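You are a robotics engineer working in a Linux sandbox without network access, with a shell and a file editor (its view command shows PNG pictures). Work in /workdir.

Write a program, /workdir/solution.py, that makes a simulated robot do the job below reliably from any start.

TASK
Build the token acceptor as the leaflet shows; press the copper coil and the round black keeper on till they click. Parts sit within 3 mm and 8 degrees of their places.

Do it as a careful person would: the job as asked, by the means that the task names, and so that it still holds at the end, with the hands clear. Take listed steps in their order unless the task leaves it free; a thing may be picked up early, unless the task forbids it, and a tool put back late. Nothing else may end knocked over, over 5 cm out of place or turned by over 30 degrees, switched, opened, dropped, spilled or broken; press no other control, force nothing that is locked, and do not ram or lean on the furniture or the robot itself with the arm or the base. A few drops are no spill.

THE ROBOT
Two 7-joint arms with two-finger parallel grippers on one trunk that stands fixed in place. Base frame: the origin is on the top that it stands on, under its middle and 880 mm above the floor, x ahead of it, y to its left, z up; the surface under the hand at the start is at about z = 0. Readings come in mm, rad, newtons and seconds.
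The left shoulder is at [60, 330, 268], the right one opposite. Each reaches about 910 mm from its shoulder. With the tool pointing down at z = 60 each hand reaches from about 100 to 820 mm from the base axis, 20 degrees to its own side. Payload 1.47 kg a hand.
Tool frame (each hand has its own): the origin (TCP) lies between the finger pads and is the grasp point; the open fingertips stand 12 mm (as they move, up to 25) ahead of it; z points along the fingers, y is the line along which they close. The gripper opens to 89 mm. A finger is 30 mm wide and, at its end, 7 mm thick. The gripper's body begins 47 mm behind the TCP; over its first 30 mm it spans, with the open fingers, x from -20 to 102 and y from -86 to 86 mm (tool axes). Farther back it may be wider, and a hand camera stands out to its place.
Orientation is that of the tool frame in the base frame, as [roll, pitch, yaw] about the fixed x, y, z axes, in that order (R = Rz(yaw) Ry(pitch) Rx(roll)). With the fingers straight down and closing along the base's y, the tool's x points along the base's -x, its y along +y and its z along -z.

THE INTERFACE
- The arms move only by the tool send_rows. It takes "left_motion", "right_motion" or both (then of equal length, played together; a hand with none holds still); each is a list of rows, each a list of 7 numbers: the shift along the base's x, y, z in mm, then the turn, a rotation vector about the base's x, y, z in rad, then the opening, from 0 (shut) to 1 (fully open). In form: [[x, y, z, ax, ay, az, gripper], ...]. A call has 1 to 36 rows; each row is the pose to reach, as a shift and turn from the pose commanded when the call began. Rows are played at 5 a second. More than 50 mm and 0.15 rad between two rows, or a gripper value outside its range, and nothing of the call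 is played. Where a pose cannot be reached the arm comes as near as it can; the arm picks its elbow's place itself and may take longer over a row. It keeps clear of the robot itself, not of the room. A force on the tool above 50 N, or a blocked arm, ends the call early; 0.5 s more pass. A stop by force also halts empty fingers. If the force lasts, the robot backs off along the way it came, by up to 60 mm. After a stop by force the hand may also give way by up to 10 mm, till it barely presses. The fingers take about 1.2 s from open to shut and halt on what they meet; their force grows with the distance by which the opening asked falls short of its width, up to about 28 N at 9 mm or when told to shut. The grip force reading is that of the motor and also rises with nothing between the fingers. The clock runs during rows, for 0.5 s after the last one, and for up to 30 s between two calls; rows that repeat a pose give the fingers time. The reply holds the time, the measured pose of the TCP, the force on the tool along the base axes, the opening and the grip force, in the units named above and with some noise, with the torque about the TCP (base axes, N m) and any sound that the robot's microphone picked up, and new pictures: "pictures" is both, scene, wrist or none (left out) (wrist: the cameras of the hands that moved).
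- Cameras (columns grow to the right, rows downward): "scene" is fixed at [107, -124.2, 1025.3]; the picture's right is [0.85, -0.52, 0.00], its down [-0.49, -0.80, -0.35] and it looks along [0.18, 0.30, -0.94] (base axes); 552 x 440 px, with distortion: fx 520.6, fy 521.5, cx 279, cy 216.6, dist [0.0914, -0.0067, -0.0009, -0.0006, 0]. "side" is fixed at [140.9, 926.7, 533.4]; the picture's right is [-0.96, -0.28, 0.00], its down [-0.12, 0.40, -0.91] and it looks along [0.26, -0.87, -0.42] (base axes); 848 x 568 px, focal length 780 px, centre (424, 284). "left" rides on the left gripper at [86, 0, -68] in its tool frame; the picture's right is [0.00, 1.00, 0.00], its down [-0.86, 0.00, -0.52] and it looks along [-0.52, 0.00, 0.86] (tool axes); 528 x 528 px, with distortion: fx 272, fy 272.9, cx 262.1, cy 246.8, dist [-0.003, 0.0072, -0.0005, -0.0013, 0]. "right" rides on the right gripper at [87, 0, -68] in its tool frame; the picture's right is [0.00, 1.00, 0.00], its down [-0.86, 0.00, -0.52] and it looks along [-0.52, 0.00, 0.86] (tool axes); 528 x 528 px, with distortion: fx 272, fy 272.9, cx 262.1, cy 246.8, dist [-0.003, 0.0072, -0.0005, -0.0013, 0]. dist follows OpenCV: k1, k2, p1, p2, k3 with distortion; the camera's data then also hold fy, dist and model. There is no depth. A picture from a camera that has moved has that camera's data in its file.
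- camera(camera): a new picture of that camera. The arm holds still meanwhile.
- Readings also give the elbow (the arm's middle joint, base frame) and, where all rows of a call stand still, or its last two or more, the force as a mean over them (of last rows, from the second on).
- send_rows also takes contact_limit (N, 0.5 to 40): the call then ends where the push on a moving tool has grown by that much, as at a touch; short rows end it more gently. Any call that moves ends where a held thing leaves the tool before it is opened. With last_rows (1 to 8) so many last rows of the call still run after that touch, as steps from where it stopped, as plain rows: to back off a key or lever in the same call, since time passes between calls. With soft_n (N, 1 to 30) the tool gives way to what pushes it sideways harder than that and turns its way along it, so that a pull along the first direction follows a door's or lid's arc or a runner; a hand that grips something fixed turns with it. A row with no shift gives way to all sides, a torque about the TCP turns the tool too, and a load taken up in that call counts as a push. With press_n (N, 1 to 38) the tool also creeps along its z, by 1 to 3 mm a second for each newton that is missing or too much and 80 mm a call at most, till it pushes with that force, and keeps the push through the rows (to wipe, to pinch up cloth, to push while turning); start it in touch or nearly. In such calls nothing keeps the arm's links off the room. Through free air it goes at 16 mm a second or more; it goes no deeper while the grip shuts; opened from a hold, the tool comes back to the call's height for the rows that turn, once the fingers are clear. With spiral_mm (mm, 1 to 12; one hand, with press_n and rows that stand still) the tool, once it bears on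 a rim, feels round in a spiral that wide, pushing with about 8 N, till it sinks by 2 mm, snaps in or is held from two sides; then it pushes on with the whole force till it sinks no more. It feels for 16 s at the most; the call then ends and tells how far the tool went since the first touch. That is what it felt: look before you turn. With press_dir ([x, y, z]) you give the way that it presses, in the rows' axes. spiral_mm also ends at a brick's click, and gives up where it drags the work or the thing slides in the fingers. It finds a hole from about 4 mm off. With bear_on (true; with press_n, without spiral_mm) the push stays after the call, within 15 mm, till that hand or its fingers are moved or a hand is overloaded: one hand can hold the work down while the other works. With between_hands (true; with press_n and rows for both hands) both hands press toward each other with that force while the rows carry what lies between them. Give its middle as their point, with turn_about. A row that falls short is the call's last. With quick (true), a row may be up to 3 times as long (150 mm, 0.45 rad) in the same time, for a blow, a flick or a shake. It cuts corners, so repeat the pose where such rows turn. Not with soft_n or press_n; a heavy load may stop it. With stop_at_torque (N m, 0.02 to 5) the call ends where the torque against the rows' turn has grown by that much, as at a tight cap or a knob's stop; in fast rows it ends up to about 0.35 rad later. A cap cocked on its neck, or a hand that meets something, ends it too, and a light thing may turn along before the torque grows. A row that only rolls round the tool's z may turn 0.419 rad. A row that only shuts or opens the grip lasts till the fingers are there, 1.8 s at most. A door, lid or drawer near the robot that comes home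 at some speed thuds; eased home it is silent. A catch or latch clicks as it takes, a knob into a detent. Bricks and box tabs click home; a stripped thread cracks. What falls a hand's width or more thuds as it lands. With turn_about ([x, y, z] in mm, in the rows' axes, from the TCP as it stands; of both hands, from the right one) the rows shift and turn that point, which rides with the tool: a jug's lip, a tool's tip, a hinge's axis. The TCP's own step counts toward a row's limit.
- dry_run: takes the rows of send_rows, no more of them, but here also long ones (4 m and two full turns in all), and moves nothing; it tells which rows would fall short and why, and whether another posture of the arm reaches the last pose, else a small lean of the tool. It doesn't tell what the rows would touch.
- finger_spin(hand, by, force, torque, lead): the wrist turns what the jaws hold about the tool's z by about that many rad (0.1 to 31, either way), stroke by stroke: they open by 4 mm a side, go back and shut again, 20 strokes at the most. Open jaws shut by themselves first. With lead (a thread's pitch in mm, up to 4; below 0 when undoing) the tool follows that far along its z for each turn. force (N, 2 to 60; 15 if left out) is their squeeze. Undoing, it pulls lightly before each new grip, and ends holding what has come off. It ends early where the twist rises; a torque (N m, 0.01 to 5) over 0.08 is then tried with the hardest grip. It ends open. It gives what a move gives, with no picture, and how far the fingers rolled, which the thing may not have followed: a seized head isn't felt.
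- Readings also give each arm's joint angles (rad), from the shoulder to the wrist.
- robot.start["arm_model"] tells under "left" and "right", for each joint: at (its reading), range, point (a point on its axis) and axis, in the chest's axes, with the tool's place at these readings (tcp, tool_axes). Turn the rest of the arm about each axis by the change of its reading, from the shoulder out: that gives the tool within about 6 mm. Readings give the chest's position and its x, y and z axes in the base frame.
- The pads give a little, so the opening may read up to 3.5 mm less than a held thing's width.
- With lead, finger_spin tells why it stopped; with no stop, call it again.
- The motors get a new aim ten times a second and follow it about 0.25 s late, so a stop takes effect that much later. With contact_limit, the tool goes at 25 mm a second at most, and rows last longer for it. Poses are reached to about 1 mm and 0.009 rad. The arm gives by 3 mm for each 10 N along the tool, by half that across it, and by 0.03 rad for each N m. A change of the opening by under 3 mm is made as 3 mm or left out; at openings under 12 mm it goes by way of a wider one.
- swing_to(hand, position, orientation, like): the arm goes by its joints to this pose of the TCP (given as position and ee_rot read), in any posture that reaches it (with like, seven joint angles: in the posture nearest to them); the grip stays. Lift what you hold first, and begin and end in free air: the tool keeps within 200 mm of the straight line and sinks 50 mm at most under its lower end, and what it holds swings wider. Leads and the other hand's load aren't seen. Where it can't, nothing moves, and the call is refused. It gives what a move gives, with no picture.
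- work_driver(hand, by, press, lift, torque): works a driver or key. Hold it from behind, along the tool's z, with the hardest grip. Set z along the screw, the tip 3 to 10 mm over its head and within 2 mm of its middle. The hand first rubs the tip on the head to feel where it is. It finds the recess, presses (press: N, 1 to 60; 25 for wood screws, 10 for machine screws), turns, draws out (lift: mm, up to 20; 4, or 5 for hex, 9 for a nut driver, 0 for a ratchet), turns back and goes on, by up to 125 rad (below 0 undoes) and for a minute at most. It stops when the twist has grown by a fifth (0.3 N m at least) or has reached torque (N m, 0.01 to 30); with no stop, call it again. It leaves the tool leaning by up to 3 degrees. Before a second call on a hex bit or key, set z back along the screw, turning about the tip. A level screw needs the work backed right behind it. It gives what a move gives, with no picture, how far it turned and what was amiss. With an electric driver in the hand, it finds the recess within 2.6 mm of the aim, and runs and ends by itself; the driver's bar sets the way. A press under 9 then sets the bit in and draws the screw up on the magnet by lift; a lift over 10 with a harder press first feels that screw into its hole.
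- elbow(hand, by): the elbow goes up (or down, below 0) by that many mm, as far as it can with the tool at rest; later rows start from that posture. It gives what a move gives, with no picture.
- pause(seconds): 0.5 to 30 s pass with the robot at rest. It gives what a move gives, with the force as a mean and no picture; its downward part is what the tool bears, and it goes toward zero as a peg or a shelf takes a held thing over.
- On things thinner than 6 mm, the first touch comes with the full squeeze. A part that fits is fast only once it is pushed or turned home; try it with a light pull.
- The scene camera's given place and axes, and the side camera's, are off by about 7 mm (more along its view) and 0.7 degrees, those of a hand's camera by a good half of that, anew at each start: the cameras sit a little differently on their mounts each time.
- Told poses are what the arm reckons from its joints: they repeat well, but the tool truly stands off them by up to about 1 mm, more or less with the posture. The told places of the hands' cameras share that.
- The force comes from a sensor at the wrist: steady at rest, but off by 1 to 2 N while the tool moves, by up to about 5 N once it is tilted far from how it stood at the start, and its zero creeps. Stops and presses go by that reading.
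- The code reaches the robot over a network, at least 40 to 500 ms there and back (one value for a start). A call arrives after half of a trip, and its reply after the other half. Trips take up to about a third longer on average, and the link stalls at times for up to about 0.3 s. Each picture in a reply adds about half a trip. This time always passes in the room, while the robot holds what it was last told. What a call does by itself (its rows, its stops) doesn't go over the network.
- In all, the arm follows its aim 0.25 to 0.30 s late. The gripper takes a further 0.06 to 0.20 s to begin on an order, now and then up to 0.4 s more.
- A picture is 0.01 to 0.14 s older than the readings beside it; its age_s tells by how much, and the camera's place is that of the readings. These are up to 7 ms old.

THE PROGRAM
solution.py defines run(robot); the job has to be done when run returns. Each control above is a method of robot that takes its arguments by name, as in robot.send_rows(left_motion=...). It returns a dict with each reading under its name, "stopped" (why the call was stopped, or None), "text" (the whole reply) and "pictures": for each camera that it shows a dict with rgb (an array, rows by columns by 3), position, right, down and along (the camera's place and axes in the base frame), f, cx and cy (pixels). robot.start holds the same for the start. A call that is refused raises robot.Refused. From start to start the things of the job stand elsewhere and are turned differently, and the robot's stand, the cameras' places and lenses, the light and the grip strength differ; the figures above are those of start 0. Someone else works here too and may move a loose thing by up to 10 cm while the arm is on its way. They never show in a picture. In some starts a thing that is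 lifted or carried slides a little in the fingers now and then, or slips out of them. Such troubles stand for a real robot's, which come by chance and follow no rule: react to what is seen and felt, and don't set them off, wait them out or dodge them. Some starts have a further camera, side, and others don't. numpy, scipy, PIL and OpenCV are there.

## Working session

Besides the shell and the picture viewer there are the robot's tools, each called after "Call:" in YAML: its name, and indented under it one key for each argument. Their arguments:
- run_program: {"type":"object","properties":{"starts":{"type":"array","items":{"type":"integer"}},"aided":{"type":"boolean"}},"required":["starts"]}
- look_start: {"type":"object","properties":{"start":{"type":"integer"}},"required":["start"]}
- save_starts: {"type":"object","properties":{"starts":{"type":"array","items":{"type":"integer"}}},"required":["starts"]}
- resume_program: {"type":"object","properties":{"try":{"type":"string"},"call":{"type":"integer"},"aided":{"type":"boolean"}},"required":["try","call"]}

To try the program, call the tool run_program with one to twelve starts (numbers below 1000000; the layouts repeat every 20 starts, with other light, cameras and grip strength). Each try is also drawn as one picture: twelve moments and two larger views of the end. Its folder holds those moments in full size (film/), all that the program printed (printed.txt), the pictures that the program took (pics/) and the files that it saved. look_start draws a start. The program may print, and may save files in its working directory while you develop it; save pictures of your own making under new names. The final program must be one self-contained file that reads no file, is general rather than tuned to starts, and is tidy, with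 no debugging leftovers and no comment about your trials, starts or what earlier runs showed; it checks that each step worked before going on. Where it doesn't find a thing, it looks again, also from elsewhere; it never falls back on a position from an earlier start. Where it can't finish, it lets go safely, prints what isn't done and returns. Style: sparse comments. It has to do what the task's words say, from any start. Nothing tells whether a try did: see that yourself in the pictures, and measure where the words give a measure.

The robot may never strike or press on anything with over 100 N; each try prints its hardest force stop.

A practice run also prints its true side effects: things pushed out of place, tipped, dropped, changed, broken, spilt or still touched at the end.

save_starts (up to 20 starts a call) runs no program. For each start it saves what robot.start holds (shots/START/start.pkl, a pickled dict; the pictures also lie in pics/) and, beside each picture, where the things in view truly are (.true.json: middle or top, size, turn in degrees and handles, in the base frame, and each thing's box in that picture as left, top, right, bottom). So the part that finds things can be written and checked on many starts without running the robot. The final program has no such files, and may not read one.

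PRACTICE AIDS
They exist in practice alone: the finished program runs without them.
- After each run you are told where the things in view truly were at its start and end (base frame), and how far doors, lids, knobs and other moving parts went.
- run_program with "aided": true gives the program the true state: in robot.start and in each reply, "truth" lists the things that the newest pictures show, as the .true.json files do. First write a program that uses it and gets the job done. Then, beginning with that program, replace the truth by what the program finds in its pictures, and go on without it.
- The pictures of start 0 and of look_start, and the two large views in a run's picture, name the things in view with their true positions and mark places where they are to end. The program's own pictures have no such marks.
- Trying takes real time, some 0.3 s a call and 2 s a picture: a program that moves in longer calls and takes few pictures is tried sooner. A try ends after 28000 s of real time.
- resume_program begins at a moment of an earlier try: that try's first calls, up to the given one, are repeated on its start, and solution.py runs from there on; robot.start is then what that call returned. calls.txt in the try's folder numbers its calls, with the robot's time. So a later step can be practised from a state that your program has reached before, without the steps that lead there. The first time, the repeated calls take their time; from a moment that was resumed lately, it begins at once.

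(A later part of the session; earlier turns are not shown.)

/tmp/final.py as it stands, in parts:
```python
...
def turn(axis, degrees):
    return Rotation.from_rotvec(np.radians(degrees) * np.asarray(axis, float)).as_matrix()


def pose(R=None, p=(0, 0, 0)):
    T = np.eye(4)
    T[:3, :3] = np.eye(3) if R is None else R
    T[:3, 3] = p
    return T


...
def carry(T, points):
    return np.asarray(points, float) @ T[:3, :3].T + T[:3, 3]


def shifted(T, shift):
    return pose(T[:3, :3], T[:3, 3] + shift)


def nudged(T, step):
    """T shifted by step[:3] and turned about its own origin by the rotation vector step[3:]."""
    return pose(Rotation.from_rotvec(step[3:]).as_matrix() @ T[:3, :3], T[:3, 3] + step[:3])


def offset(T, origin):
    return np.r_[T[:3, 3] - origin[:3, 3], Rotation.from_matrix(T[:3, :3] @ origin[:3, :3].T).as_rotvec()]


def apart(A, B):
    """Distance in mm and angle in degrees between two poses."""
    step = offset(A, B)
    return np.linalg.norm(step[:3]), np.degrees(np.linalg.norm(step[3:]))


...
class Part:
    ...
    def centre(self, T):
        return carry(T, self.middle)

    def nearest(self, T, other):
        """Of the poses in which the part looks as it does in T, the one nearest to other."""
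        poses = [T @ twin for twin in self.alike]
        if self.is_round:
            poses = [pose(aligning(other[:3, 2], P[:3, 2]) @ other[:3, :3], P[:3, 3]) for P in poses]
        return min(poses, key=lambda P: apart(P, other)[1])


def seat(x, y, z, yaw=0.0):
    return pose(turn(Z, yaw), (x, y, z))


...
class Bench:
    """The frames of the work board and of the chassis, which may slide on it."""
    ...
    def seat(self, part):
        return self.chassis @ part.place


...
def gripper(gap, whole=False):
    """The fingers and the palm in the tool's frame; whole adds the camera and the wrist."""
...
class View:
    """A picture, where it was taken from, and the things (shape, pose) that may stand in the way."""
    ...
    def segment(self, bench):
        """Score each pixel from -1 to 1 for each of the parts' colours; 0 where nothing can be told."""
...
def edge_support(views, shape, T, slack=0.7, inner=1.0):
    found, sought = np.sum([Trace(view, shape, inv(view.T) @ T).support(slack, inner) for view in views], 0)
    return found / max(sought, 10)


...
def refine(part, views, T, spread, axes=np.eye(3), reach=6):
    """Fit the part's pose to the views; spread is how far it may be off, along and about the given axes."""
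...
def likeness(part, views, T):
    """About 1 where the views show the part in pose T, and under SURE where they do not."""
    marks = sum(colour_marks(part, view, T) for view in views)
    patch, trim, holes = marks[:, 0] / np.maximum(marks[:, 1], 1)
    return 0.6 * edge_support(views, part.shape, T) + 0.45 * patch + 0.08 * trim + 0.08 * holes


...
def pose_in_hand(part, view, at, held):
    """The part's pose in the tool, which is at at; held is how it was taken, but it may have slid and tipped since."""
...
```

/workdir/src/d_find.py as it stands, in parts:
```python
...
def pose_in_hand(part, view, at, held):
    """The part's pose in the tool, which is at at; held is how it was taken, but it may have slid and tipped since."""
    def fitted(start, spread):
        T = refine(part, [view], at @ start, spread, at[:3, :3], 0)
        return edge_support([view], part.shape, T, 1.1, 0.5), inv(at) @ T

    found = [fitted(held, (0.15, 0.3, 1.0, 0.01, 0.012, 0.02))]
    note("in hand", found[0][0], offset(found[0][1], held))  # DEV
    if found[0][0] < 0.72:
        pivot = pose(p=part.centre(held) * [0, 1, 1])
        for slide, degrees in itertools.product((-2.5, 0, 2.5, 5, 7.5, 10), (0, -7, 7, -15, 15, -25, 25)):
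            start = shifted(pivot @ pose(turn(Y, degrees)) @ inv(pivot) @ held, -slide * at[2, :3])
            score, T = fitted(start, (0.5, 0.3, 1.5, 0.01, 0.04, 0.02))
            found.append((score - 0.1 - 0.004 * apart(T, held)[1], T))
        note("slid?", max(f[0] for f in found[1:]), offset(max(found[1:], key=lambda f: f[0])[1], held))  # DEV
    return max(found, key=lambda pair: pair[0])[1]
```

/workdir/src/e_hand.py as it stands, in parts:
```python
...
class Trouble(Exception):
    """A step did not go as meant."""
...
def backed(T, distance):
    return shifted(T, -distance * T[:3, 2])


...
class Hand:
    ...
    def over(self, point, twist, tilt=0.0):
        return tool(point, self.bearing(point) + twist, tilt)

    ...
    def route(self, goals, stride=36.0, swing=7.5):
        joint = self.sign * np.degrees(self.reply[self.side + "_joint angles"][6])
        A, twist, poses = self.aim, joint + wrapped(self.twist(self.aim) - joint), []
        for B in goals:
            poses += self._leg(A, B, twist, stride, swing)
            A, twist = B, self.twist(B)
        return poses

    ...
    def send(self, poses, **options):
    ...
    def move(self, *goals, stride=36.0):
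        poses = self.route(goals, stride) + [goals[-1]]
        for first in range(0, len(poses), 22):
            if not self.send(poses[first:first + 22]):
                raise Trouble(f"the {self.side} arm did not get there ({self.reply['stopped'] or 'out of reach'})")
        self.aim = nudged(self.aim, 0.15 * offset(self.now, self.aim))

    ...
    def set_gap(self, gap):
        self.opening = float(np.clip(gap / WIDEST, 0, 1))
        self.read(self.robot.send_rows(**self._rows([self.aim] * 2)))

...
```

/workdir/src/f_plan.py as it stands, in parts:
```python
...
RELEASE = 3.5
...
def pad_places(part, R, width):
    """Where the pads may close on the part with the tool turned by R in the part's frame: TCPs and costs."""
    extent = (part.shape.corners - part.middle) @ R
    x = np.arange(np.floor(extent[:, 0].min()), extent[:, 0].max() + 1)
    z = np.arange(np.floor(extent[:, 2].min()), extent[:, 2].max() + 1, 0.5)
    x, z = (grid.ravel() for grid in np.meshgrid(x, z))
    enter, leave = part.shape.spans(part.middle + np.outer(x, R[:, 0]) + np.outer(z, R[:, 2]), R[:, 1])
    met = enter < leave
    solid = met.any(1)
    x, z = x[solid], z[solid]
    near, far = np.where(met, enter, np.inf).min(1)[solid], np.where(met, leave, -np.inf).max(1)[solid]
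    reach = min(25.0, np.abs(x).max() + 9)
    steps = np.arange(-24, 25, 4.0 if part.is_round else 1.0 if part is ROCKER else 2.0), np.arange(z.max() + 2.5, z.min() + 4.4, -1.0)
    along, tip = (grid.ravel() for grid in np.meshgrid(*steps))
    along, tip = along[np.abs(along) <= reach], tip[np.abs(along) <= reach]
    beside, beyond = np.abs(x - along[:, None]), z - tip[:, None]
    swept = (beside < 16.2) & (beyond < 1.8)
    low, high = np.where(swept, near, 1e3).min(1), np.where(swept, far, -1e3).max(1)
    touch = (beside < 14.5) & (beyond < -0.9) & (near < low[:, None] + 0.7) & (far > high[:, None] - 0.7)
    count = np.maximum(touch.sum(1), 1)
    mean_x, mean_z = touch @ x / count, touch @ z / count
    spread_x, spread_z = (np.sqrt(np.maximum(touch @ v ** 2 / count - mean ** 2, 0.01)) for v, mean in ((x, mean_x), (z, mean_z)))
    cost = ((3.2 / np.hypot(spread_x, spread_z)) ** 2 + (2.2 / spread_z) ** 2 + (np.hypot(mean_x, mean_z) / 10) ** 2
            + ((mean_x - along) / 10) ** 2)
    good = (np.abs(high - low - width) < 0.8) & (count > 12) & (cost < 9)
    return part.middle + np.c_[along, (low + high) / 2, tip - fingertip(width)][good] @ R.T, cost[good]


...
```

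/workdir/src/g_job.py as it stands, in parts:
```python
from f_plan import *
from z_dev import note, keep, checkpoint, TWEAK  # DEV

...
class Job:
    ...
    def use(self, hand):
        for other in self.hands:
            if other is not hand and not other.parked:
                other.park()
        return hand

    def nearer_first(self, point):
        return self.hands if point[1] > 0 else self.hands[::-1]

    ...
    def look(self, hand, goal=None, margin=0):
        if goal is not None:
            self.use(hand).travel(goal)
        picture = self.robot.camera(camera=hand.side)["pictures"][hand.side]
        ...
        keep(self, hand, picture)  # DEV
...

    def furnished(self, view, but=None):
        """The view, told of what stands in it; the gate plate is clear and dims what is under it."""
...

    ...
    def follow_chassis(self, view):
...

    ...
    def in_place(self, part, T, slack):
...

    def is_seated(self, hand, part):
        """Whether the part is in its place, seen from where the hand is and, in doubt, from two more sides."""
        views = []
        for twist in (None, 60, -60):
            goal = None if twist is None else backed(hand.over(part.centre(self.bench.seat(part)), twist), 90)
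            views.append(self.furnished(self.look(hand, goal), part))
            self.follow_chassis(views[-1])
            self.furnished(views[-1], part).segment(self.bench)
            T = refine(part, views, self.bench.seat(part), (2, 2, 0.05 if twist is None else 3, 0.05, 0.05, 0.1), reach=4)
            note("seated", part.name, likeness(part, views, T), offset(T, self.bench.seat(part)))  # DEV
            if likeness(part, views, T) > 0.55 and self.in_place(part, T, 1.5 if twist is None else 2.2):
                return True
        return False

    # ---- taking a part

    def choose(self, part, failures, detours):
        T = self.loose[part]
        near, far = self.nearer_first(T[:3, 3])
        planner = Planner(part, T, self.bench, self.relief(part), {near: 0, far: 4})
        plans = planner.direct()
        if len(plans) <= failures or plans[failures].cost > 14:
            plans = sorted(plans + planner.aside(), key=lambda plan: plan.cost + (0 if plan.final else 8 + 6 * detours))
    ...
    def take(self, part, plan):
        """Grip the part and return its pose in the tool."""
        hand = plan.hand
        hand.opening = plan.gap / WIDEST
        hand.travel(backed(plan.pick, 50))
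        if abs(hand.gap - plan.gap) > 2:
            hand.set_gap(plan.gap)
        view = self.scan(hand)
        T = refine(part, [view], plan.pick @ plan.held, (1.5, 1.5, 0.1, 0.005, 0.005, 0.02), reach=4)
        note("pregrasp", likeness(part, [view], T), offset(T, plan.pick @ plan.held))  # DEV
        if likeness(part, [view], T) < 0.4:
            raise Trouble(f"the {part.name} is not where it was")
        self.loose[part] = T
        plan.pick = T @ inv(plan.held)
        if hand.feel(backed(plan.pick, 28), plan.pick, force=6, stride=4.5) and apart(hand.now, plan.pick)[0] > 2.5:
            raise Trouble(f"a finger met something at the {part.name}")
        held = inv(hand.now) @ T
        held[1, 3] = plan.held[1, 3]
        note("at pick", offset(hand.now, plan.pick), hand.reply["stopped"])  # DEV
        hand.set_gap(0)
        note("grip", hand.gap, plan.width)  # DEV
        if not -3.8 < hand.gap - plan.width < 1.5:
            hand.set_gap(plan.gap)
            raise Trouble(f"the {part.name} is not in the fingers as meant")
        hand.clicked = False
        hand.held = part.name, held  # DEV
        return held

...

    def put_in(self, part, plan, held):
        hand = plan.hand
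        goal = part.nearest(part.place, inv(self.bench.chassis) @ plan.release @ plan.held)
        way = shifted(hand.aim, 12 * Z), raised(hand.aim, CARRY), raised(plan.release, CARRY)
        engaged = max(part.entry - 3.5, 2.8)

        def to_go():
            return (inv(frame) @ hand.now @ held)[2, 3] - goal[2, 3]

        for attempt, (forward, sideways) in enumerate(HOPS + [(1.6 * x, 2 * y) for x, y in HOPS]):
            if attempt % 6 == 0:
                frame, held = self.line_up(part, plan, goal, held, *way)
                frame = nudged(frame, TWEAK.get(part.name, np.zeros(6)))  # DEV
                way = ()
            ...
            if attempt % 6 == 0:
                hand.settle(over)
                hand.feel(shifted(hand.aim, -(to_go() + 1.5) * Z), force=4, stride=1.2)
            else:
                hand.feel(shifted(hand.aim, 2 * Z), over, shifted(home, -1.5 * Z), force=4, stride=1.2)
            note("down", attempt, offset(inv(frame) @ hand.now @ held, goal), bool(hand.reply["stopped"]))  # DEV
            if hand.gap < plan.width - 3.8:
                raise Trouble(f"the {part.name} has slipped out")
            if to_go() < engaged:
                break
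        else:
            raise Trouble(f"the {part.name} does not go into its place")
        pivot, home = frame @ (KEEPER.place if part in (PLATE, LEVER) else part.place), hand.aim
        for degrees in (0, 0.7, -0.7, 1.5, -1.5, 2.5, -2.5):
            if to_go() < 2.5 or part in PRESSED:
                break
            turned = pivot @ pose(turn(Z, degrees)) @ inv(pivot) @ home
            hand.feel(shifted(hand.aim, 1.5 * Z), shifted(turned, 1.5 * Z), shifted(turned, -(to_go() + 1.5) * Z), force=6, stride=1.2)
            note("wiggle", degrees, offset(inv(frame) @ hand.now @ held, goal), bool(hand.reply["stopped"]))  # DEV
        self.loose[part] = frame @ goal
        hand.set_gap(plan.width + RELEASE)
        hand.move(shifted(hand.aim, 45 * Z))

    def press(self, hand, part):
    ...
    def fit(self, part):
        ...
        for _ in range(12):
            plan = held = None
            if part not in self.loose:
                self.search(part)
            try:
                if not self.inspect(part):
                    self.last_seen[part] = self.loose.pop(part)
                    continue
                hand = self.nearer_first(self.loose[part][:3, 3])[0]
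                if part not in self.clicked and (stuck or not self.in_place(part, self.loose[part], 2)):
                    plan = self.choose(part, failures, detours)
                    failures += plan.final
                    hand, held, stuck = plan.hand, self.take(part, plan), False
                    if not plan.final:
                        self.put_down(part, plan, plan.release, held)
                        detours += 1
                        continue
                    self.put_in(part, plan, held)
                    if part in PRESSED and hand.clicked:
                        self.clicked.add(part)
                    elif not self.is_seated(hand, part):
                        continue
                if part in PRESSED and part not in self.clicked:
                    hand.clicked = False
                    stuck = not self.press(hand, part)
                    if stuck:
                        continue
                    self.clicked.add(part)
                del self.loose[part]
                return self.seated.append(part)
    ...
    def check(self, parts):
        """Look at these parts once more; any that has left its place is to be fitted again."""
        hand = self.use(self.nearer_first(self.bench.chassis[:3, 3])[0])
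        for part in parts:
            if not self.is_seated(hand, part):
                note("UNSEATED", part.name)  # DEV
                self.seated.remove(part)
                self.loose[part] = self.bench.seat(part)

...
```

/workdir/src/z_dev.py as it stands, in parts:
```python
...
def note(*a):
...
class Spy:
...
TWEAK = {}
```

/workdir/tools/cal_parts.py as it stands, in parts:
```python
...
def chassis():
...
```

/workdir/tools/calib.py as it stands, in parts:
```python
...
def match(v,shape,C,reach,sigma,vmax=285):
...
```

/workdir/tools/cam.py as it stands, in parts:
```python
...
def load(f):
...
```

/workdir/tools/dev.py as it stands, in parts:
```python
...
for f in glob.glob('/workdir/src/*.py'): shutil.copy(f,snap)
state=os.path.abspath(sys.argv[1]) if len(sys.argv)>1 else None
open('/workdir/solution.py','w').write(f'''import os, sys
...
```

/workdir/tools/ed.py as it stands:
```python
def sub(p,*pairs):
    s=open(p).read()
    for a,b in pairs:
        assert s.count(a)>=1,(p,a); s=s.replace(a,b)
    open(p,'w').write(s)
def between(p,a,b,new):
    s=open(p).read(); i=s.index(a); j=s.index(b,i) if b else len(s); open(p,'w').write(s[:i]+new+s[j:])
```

View /workdir/out/a.png

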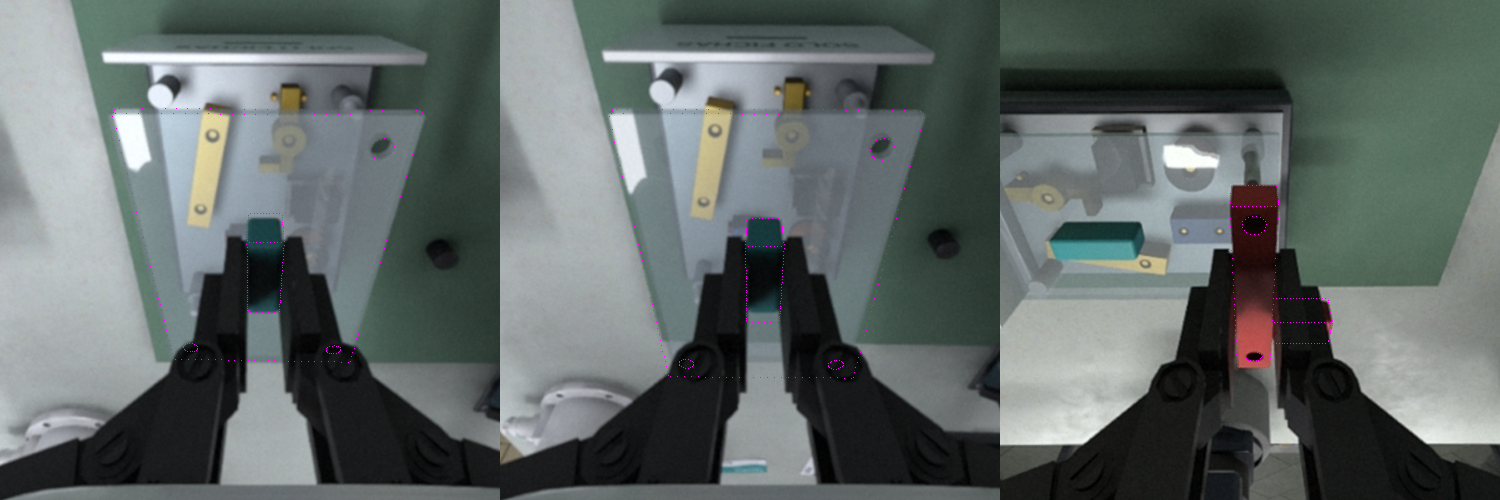

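```bash
cd /workdir/tools && export OMP_NUM_THREADS=1 OPENBLAS_NUM_THREADS=1 && cat > u6.py <<'EOF'
from off import *
import glob,re,g_job,z_dev,d_find
d_find.note=g_job.note=lambda *a:None
by={p.name:p for p in PARTS}
def job_of(e):
    j=g_job.Job.__new__(g_job.Job); j.bench=Bench(e['board']); j.bench.chassis=e['chassis']; j.seated=[by[n] for n in e['seated']]; j.loose={}
    return j
def view_of(e,margin=0): return View(e['pic'],e['mount'],[(gripper(round(max(e['gap']-margin,0))),e['tool'])])
def events(pattern,runs):
    for d in sorted(sum((glob.glob(f'/workdir/runs/{r}*') for r in runs),[])):
        for l in open(d+'/log.txt'):
            m=re.match(r'\d+ \d+s p(\d+) '+pattern,l)
            if m: yield d.split('/')[-1],int(m.group(1)),m,pickle.load(open(f'{d}/views/{int(m.group(1)):03d}.pkl','rb'))
if __name__=='__main__':
    rng=np.random.default_rng(0); res={}
    for run,n,m,e in events(r'seated (\w+ \w+) ([\d.-]+)',['014','016']):
        part=by[m.group(1)]
        if part.name in e['seated'] or float(m.group(2))<0.3: continue
        j=job_of(e); v=j.furnished(view_of(e),part); j.follow_chassis(v); j.furnished(v,part).segment(j.bench)
        seat_=j.bench.seat(part)
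        for kind in ('ok','up','side','turn','tilt','away'):
            for k in range(1 if kind=='ok' else 3):
                a=rng.uniform(0,6.28); d=np.array([np.cos(a),np.sin(a),0])
                if kind in('turn',) and part.is_round: continue
                x={'ok':np.zeros(6),'up':np.r_[d*1.2+Z*-rng.uniform(4,10),0,0,0],'side':np.r_[d*rng.uniform(3,6),0,0,0],'turn':np.r_[d*2,0,0,rng.choice([-1,1])*0.2],
                   'tilt':np.r_[-3*Z,d*0.25],'away':np.r_[d*25,0,0,0]}[kind]
                S=nudged(seat_,x)
                T=refine(part,[v],S,(2,2,0.05,0.05,0.05,0.1),reach=4); dd,deg=apart(part.nearest(T,S),S)
                res.setdefault((part.name,kind),[]).append(likeness(part,[v],T)*(1 if dd<1.5 and deg<5.5 else -1))
    for k,v in res.items():
        v=np.array(v); print(k,len(v),'min %.2f'%v.min() if k[1]=='ok' else np.sort(v)[::-1][:4])
EOF
time python u6.py
```

```text
Traceback (most recent call last):
  File "/workdir/tools/u6.py", line 17, in <module>
    part=by[m.group(1)]
         ~~^^^^^^^^^^^^
KeyError: '15'

real	0m0.419s
user	0m0.324s
sys	0m0.054s
```

```bash
cd /workdir/tools && export OMP_NUM_THREADS=1 OPENBLAS_NUM_THREADS=1 && sed -i 's/part=by\[m.group(1)\]/part=by[m.group(2)]/; s/float(m.group(2))<0.3/float(m.group(3))<0.3/' u6.py && time python u6.py
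```

```text
('slug magnet', 'ok') 7 min -0.78
('slug magnet', 'up') 21 [0.52 0.51 0.48 0.47]
('slug magnet', 'side') 21 [ 0.49  0.46 -0.37 -0.44]
('slug magnet', 'turn') 21 [-0.59 -0.65 -0.66 -0.68]
('slug magnet', 'tilt') 21 [-0.58 -0.58 -0.59 -0.6 ]
('slug magnet', 'away') 21 [0.18 0.15 0.12 0.12]
('weighing rocker', 'ok') 6 min 0.77
('weighing rocker', 'up') 18 [ 0.45 -0.39 -0.45 -0.47]
('weighing rocker', 'side') 18 [ 0.22  0.2  -0.21 -0.24]
('weighing rocker', 'turn') 18 [-0.76 -0.77 -0.77 -0.86]
('weighing rocker', 'tilt') 18 [0.7  0.7  0.7  0.67]
('weighing rocker', 'away') 18 [0.17 0.13 0.11 0.1 ]
('token rail', 'ok') 6 min 0.94
('token rail', 'up') 18 [0.9  0.69 0.66 0.65]
('token rail', 'side') 18 [ 0.28  0.23  0.13 -0.13]
('token rail', 'turn') 18 [-0.94 -0.94 -0.94 -0.96]
('token rail', 'tilt') 18 [0.81 0.81 0.8  0.76]
('token rail', 'away') 18 [0.3  0.22 0.17 0.1 ]
('lockout coil', 'ok') 6 min 0.62
('lockout coil', 'up') 18 [0.32 0.29 0.28 0.24]
('lockout coil', 'side') 18 [-0.17 -0.18 -0.2  -0.22]
('lockout coil', 'tilt') 18 [-0.51 -0.56 -0.64 -0.68]
('lockout coil', 'away') 18 [0.19 0.15 0.11 0.07]
('credit switch', 'ok') 6 min 0.77
('credit switch', 'up') 18 [0.59 0.59 0.56 0.38]
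('credit switch', 'side') 18 [0.64 0.45 0.4  0.29]
('credit switch', 'turn') 18 [-0.77 -0.77 -0.78 -0.79]
('credit switch', 'tilt') 18 [ 0.9   0.9  -0.74 -0.8 ]
('credit switch', 'away') 18 [0.13 0.12 0.07 0.06]
('gate plate', 'ok') 7 min -0.71
('gate plate', 'up') 21 [ 0.67  0.66  0.47 -0.47]
('gate plate', 'side') 21 [-0.11 -0.17 -0.42 -0.59]
('gate plate', 'turn') 21 [-0.21 -0.32 -0.41 -0.52]
('gate plate', 'tilt') 21 [ 0.55 -0.5  -0.51 -0.51]
('gate plate', 'away') 21 [0.3  0.26 0.15 0.14]
('return lever', 'ok') 6 min 0.86
('return lever', 'up') 18 [0.89 0.89 0.52 0.51]
('return lever', 'side') 18 [ 0.39  0.28 -0.19 -0.39]
('return lever', 'turn') 18 [-0.86 -0.86 -0.87 -0.87]
('return lever', 'tilt') 18 [0.76 0.75 0.6  0.58]
('return lever', 'away') 18 [0.17 0.16 0.15 0.12]
('lever keeper', 'ok') 5 min 0.58
('lever keeper', 'up') 15 [0.35 0.27 0.26 0.25]
('lever keeper', 'side') 15 [ 0.27  0.22  0.15 -0.18]
('lever keeper', 'tilt') 15 [-0.43 -0.43 -0.44 -0.45]
('lever keeper', 'away') 15 [0.23 0.19 0.18 0.15]
real	0m59.658s
user	0m58.778s
sys	0m0.329s
```

```bash
cd /workdir/tools && export OMP_NUM_THREADS=1 OPENBLAS_NUM_THREADS=1 && cat > u7.py <<'EOF'
from u6 import *
rng=np.random.default_rng(int(sys.argv[1]) if len(sys.argv)>1 else 0); res={}
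t0=time.time()
for run,n,m,e in events(r'in hand ([\d.-]+)',['014','015','016']):
    if run=='016_start9' and n>60: continue
    name,held=e['held']; part=by[name]; j=job_of(e); v=j.furnished(view_of(e,2)); at=e['tool']
    true=pose_in_hand(part,v,at,held)
    for k in range(4):
        s=rng.uniform(0,7); a=rng.uniform(-10,10)
        pivot=pose(p=part.centre(held)*[0,1,1])
        start=shifted(pivot@pose(turn(Y,a))@inv(pivot)@held,s*at[2,:3])
        T=pose_in_hand(part,v,at,start)
        bottom=[0,0,part.shape.corners[:,2].min()]
        if (at@true)[2,2]<0: bottom=[0,0,-bottom[2]]
        d=carry(at@T,bottom)-carry(at@true,bottom)
        res.setdefault(name,[]).append((np.hypot(*d[:2]),abs(d[2]),apart(part.nearest(T,true),true)[1]))
for k,v in res.items():
    v=np.array(v); print('%-16s'%k,len(v),'med',np.median(v,0),'worst xy',np.sort(v[:,0])[::-1][:4],'z',np.sort(v[:,1])[::-1][:4],'deg',np.sort(v[:,2])[::-1][:4])
print(time.time()-t0)
EOF
python u7.py
```

```text
slug magnet      24 med [0.32 0.26 1.2 ] worst xy [1.21 0.98 0.72 0.66] z [0.5  0.46 0.42 0.36] deg [9.01 7.81 4.32 3.93]
weighing rocker  24 med [0.43 0.4  0.56] worst xy [0.88 0.76 0.71 0.68] z [0.69 0.59 0.5  0.47] deg [4.3  3.65 1.96 1.86]
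token rail       24 med [0.27 0.35 0.31] worst xy [0.66 0.64 0.58 0.56] z [1.38 0.62 0.6  0.55] deg [2.66 0.78 0.75 0.72]
lockout coil     28 med [0.14 0.08 0.77] worst xy [1.23 1.05 0.94 0.61] z [0.53 0.47 0.33 0.32] deg [9.58 8.4  7.28 4.66]
credit switch    28 med [0.44 0.45 0.68] worst xy [1.19 0.99 0.93 0.91] z [1.6  1.32 1.24 0.98] deg [9.58 8.84 7.93 7.67]
gate plate       20 med [0.05 0.07 0.1 ] worst xy [0.91 0.9  0.9  0.54] z [2.55 2.34 2.34 2.32] deg [2.55 2.52 2.51 1.89]
return lever     20 med [0.46 0.53 0.37] worst xy [0.84 0.81 0.64 0.64] z [2.08 0.89 0.81 0.77] deg [2.66 0.76 0.71 0.62]
lever keeper     20 med [0.61 0.17 4.43] worst xy [1.13 1.04 1.   1.  ] z [0.4  0.4  0.34 0.31] deg [8.91 7.97 7.72 5.94]
135.06951117515564
```

```bash
cd /workdir/tools && export OMP_NUM_THREADS=1 OPENBLAS_NUM_THREADS=1 && cat > u8.py <<'EOF'
from u6 import *
# scores of the plain fit and the best slid fit, unperturbed and perturbed
rng=np.random.default_rng(0); rows=[]
for run,n,m,e in events(r'in hand ([\d.-]+)',['014','015','016']):
    if run=='016_start9' and n>60: continue
    name,held0=e['held']; part=by[name]; j=job_of(e); view=j.furnished(view_of(e,2)); at=e['tool']
    def fitted(start, spread):
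        T = refine(part, [view], at @ start, spread, at[:3, :3], 0)
        return edge_support([view], part.shape, T, 1.1, 0.5), inv(at) @ T
    true=fitted(held0,(0.15, 0.3, 1.0, 0.01, 0.012, 0.02))[1]
    bottom=np.array([0,0,part.shape.corners[:,2].min()])*np.sign((at@true)[2,2])
    def err(T):
        d=carry(at@T,bottom)-carry(at@true,bottom); return np.hypot(*d[:2]),abs(d[2]),apart(part.nearest(T,true),true)[1]
    for k in range(4):
        s=rng.uniform(0,7)*(k>0); a=rng.uniform(-10,10)*(k>0)
        pivot=pose(p=part.centre(held0)*[0,1,1])
        held=shifted(pivot@pose(turn(Y,a))@inv(pivot)@held0,s*at[2,:3])
        f0=fitted(held,(0.15, 0.3, 1.0, 0.01, 0.012, 0.02)); F=[]
        pivot=pose(p=part.centre(held)*[0,1,1])
        for slide, degrees in itertools.product((-2.5, 0, 2.5, 5, 7.5, 10), (0, -7, 7, -15, 15, -25, 25)):
            start = shifted(pivot @ pose(turn(Y, degrees)) @ inv(pivot) @ held, -slide * at[2, :3])
            sc,T=fitted(start, (0.5, 0.3, 1.5, 0.01, 0.04, 0.02)); F.append((sc,apart(T,held)[1],slide,*err(T)))
        rows.append((name,k,s,a,f0[0],err(f0[1]),np.array(F)))
pickle.dump(rows,open('/tmp/u8.pkl','wb'))
EOF
python u8.py; cat > /tmp/s8.py <<'EOF'
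import pickle,numpy as np
np.set_printoptions(precision=2,suppress=True,linewidth=170)
rows=pickle.load(open('/tmp/u8.pkl','rb'))
for thr,p0,p1 in ((0.72,0.1,0.004),(9,0.1,0.004),(9,0.06,0.004),(9,0.06,0.002),(9,0.04,0.002),(9,0.04,0.004)):
    E={0:[],1:[]}; sw=0
    for name,k,s,a,s0,e0,F in rows:
        sc=F[:,0]-p0-p1*F[:,1]; i=sc.argmax(); take=s0<thr and sc[i]>s0
        E[int(k>0)].append(F[i,3:] if take else e0); sw+=take and k==0
    for k in E: E[k]=np.array(E[k])
    print(thr,p0,p1,'false slips',sw,'of',len(E[0]),E[0].max(0),'| slid: mean',E[1].mean(0),'p90',np.percentile(E[1],90,0),'max',E[1].max(0))
EOF
python /tmp/s8.py
```

```text
0.72 0.1 0.004 false slips 0 of 47 [0. 0. 0.] | slid: mean [0.41 0.39 1.56] p90 [0.9  0.67 5.54] max [1.23 2.55 9.58]
9 0.1 0.004 false slips 0 of 47 [0. 0. 0.] | slid: mean [0.4  0.38 1.44] p90 [0.81 0.65 5.2 ] max [1.23 2.55 9.58]
9 0.06 0.004 false slips 0 of 47 [0. 0. 0.] | slid: mean [0.37 0.37 1.18] p90 [0.75 0.63 2.66] max [1.13 2.55 8.91]
9 0.06 0.002 false slips 0 of 47 [0. 0. 0.] | slid: mean [0.37 0.35 1.2 ] p90 [0.75 0.63 2.66] max [1.13 2.55 8.91]
9 0.04 0.002 false slips 4 of 47 [0.84 1.36 1.61] | slid: mean [0.35 0.34 1.04] p90 [0.71 0.6  2.53] max [1.13 2.92 8.91]
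9 0.04 0.004 false slips 3 of 47 [0.84 1.36 0.62] | slid: mean [0.36 0.35 1.12] p90 [0.74 0.6  2.6 ] max [1.13 2.92 8.91]
```

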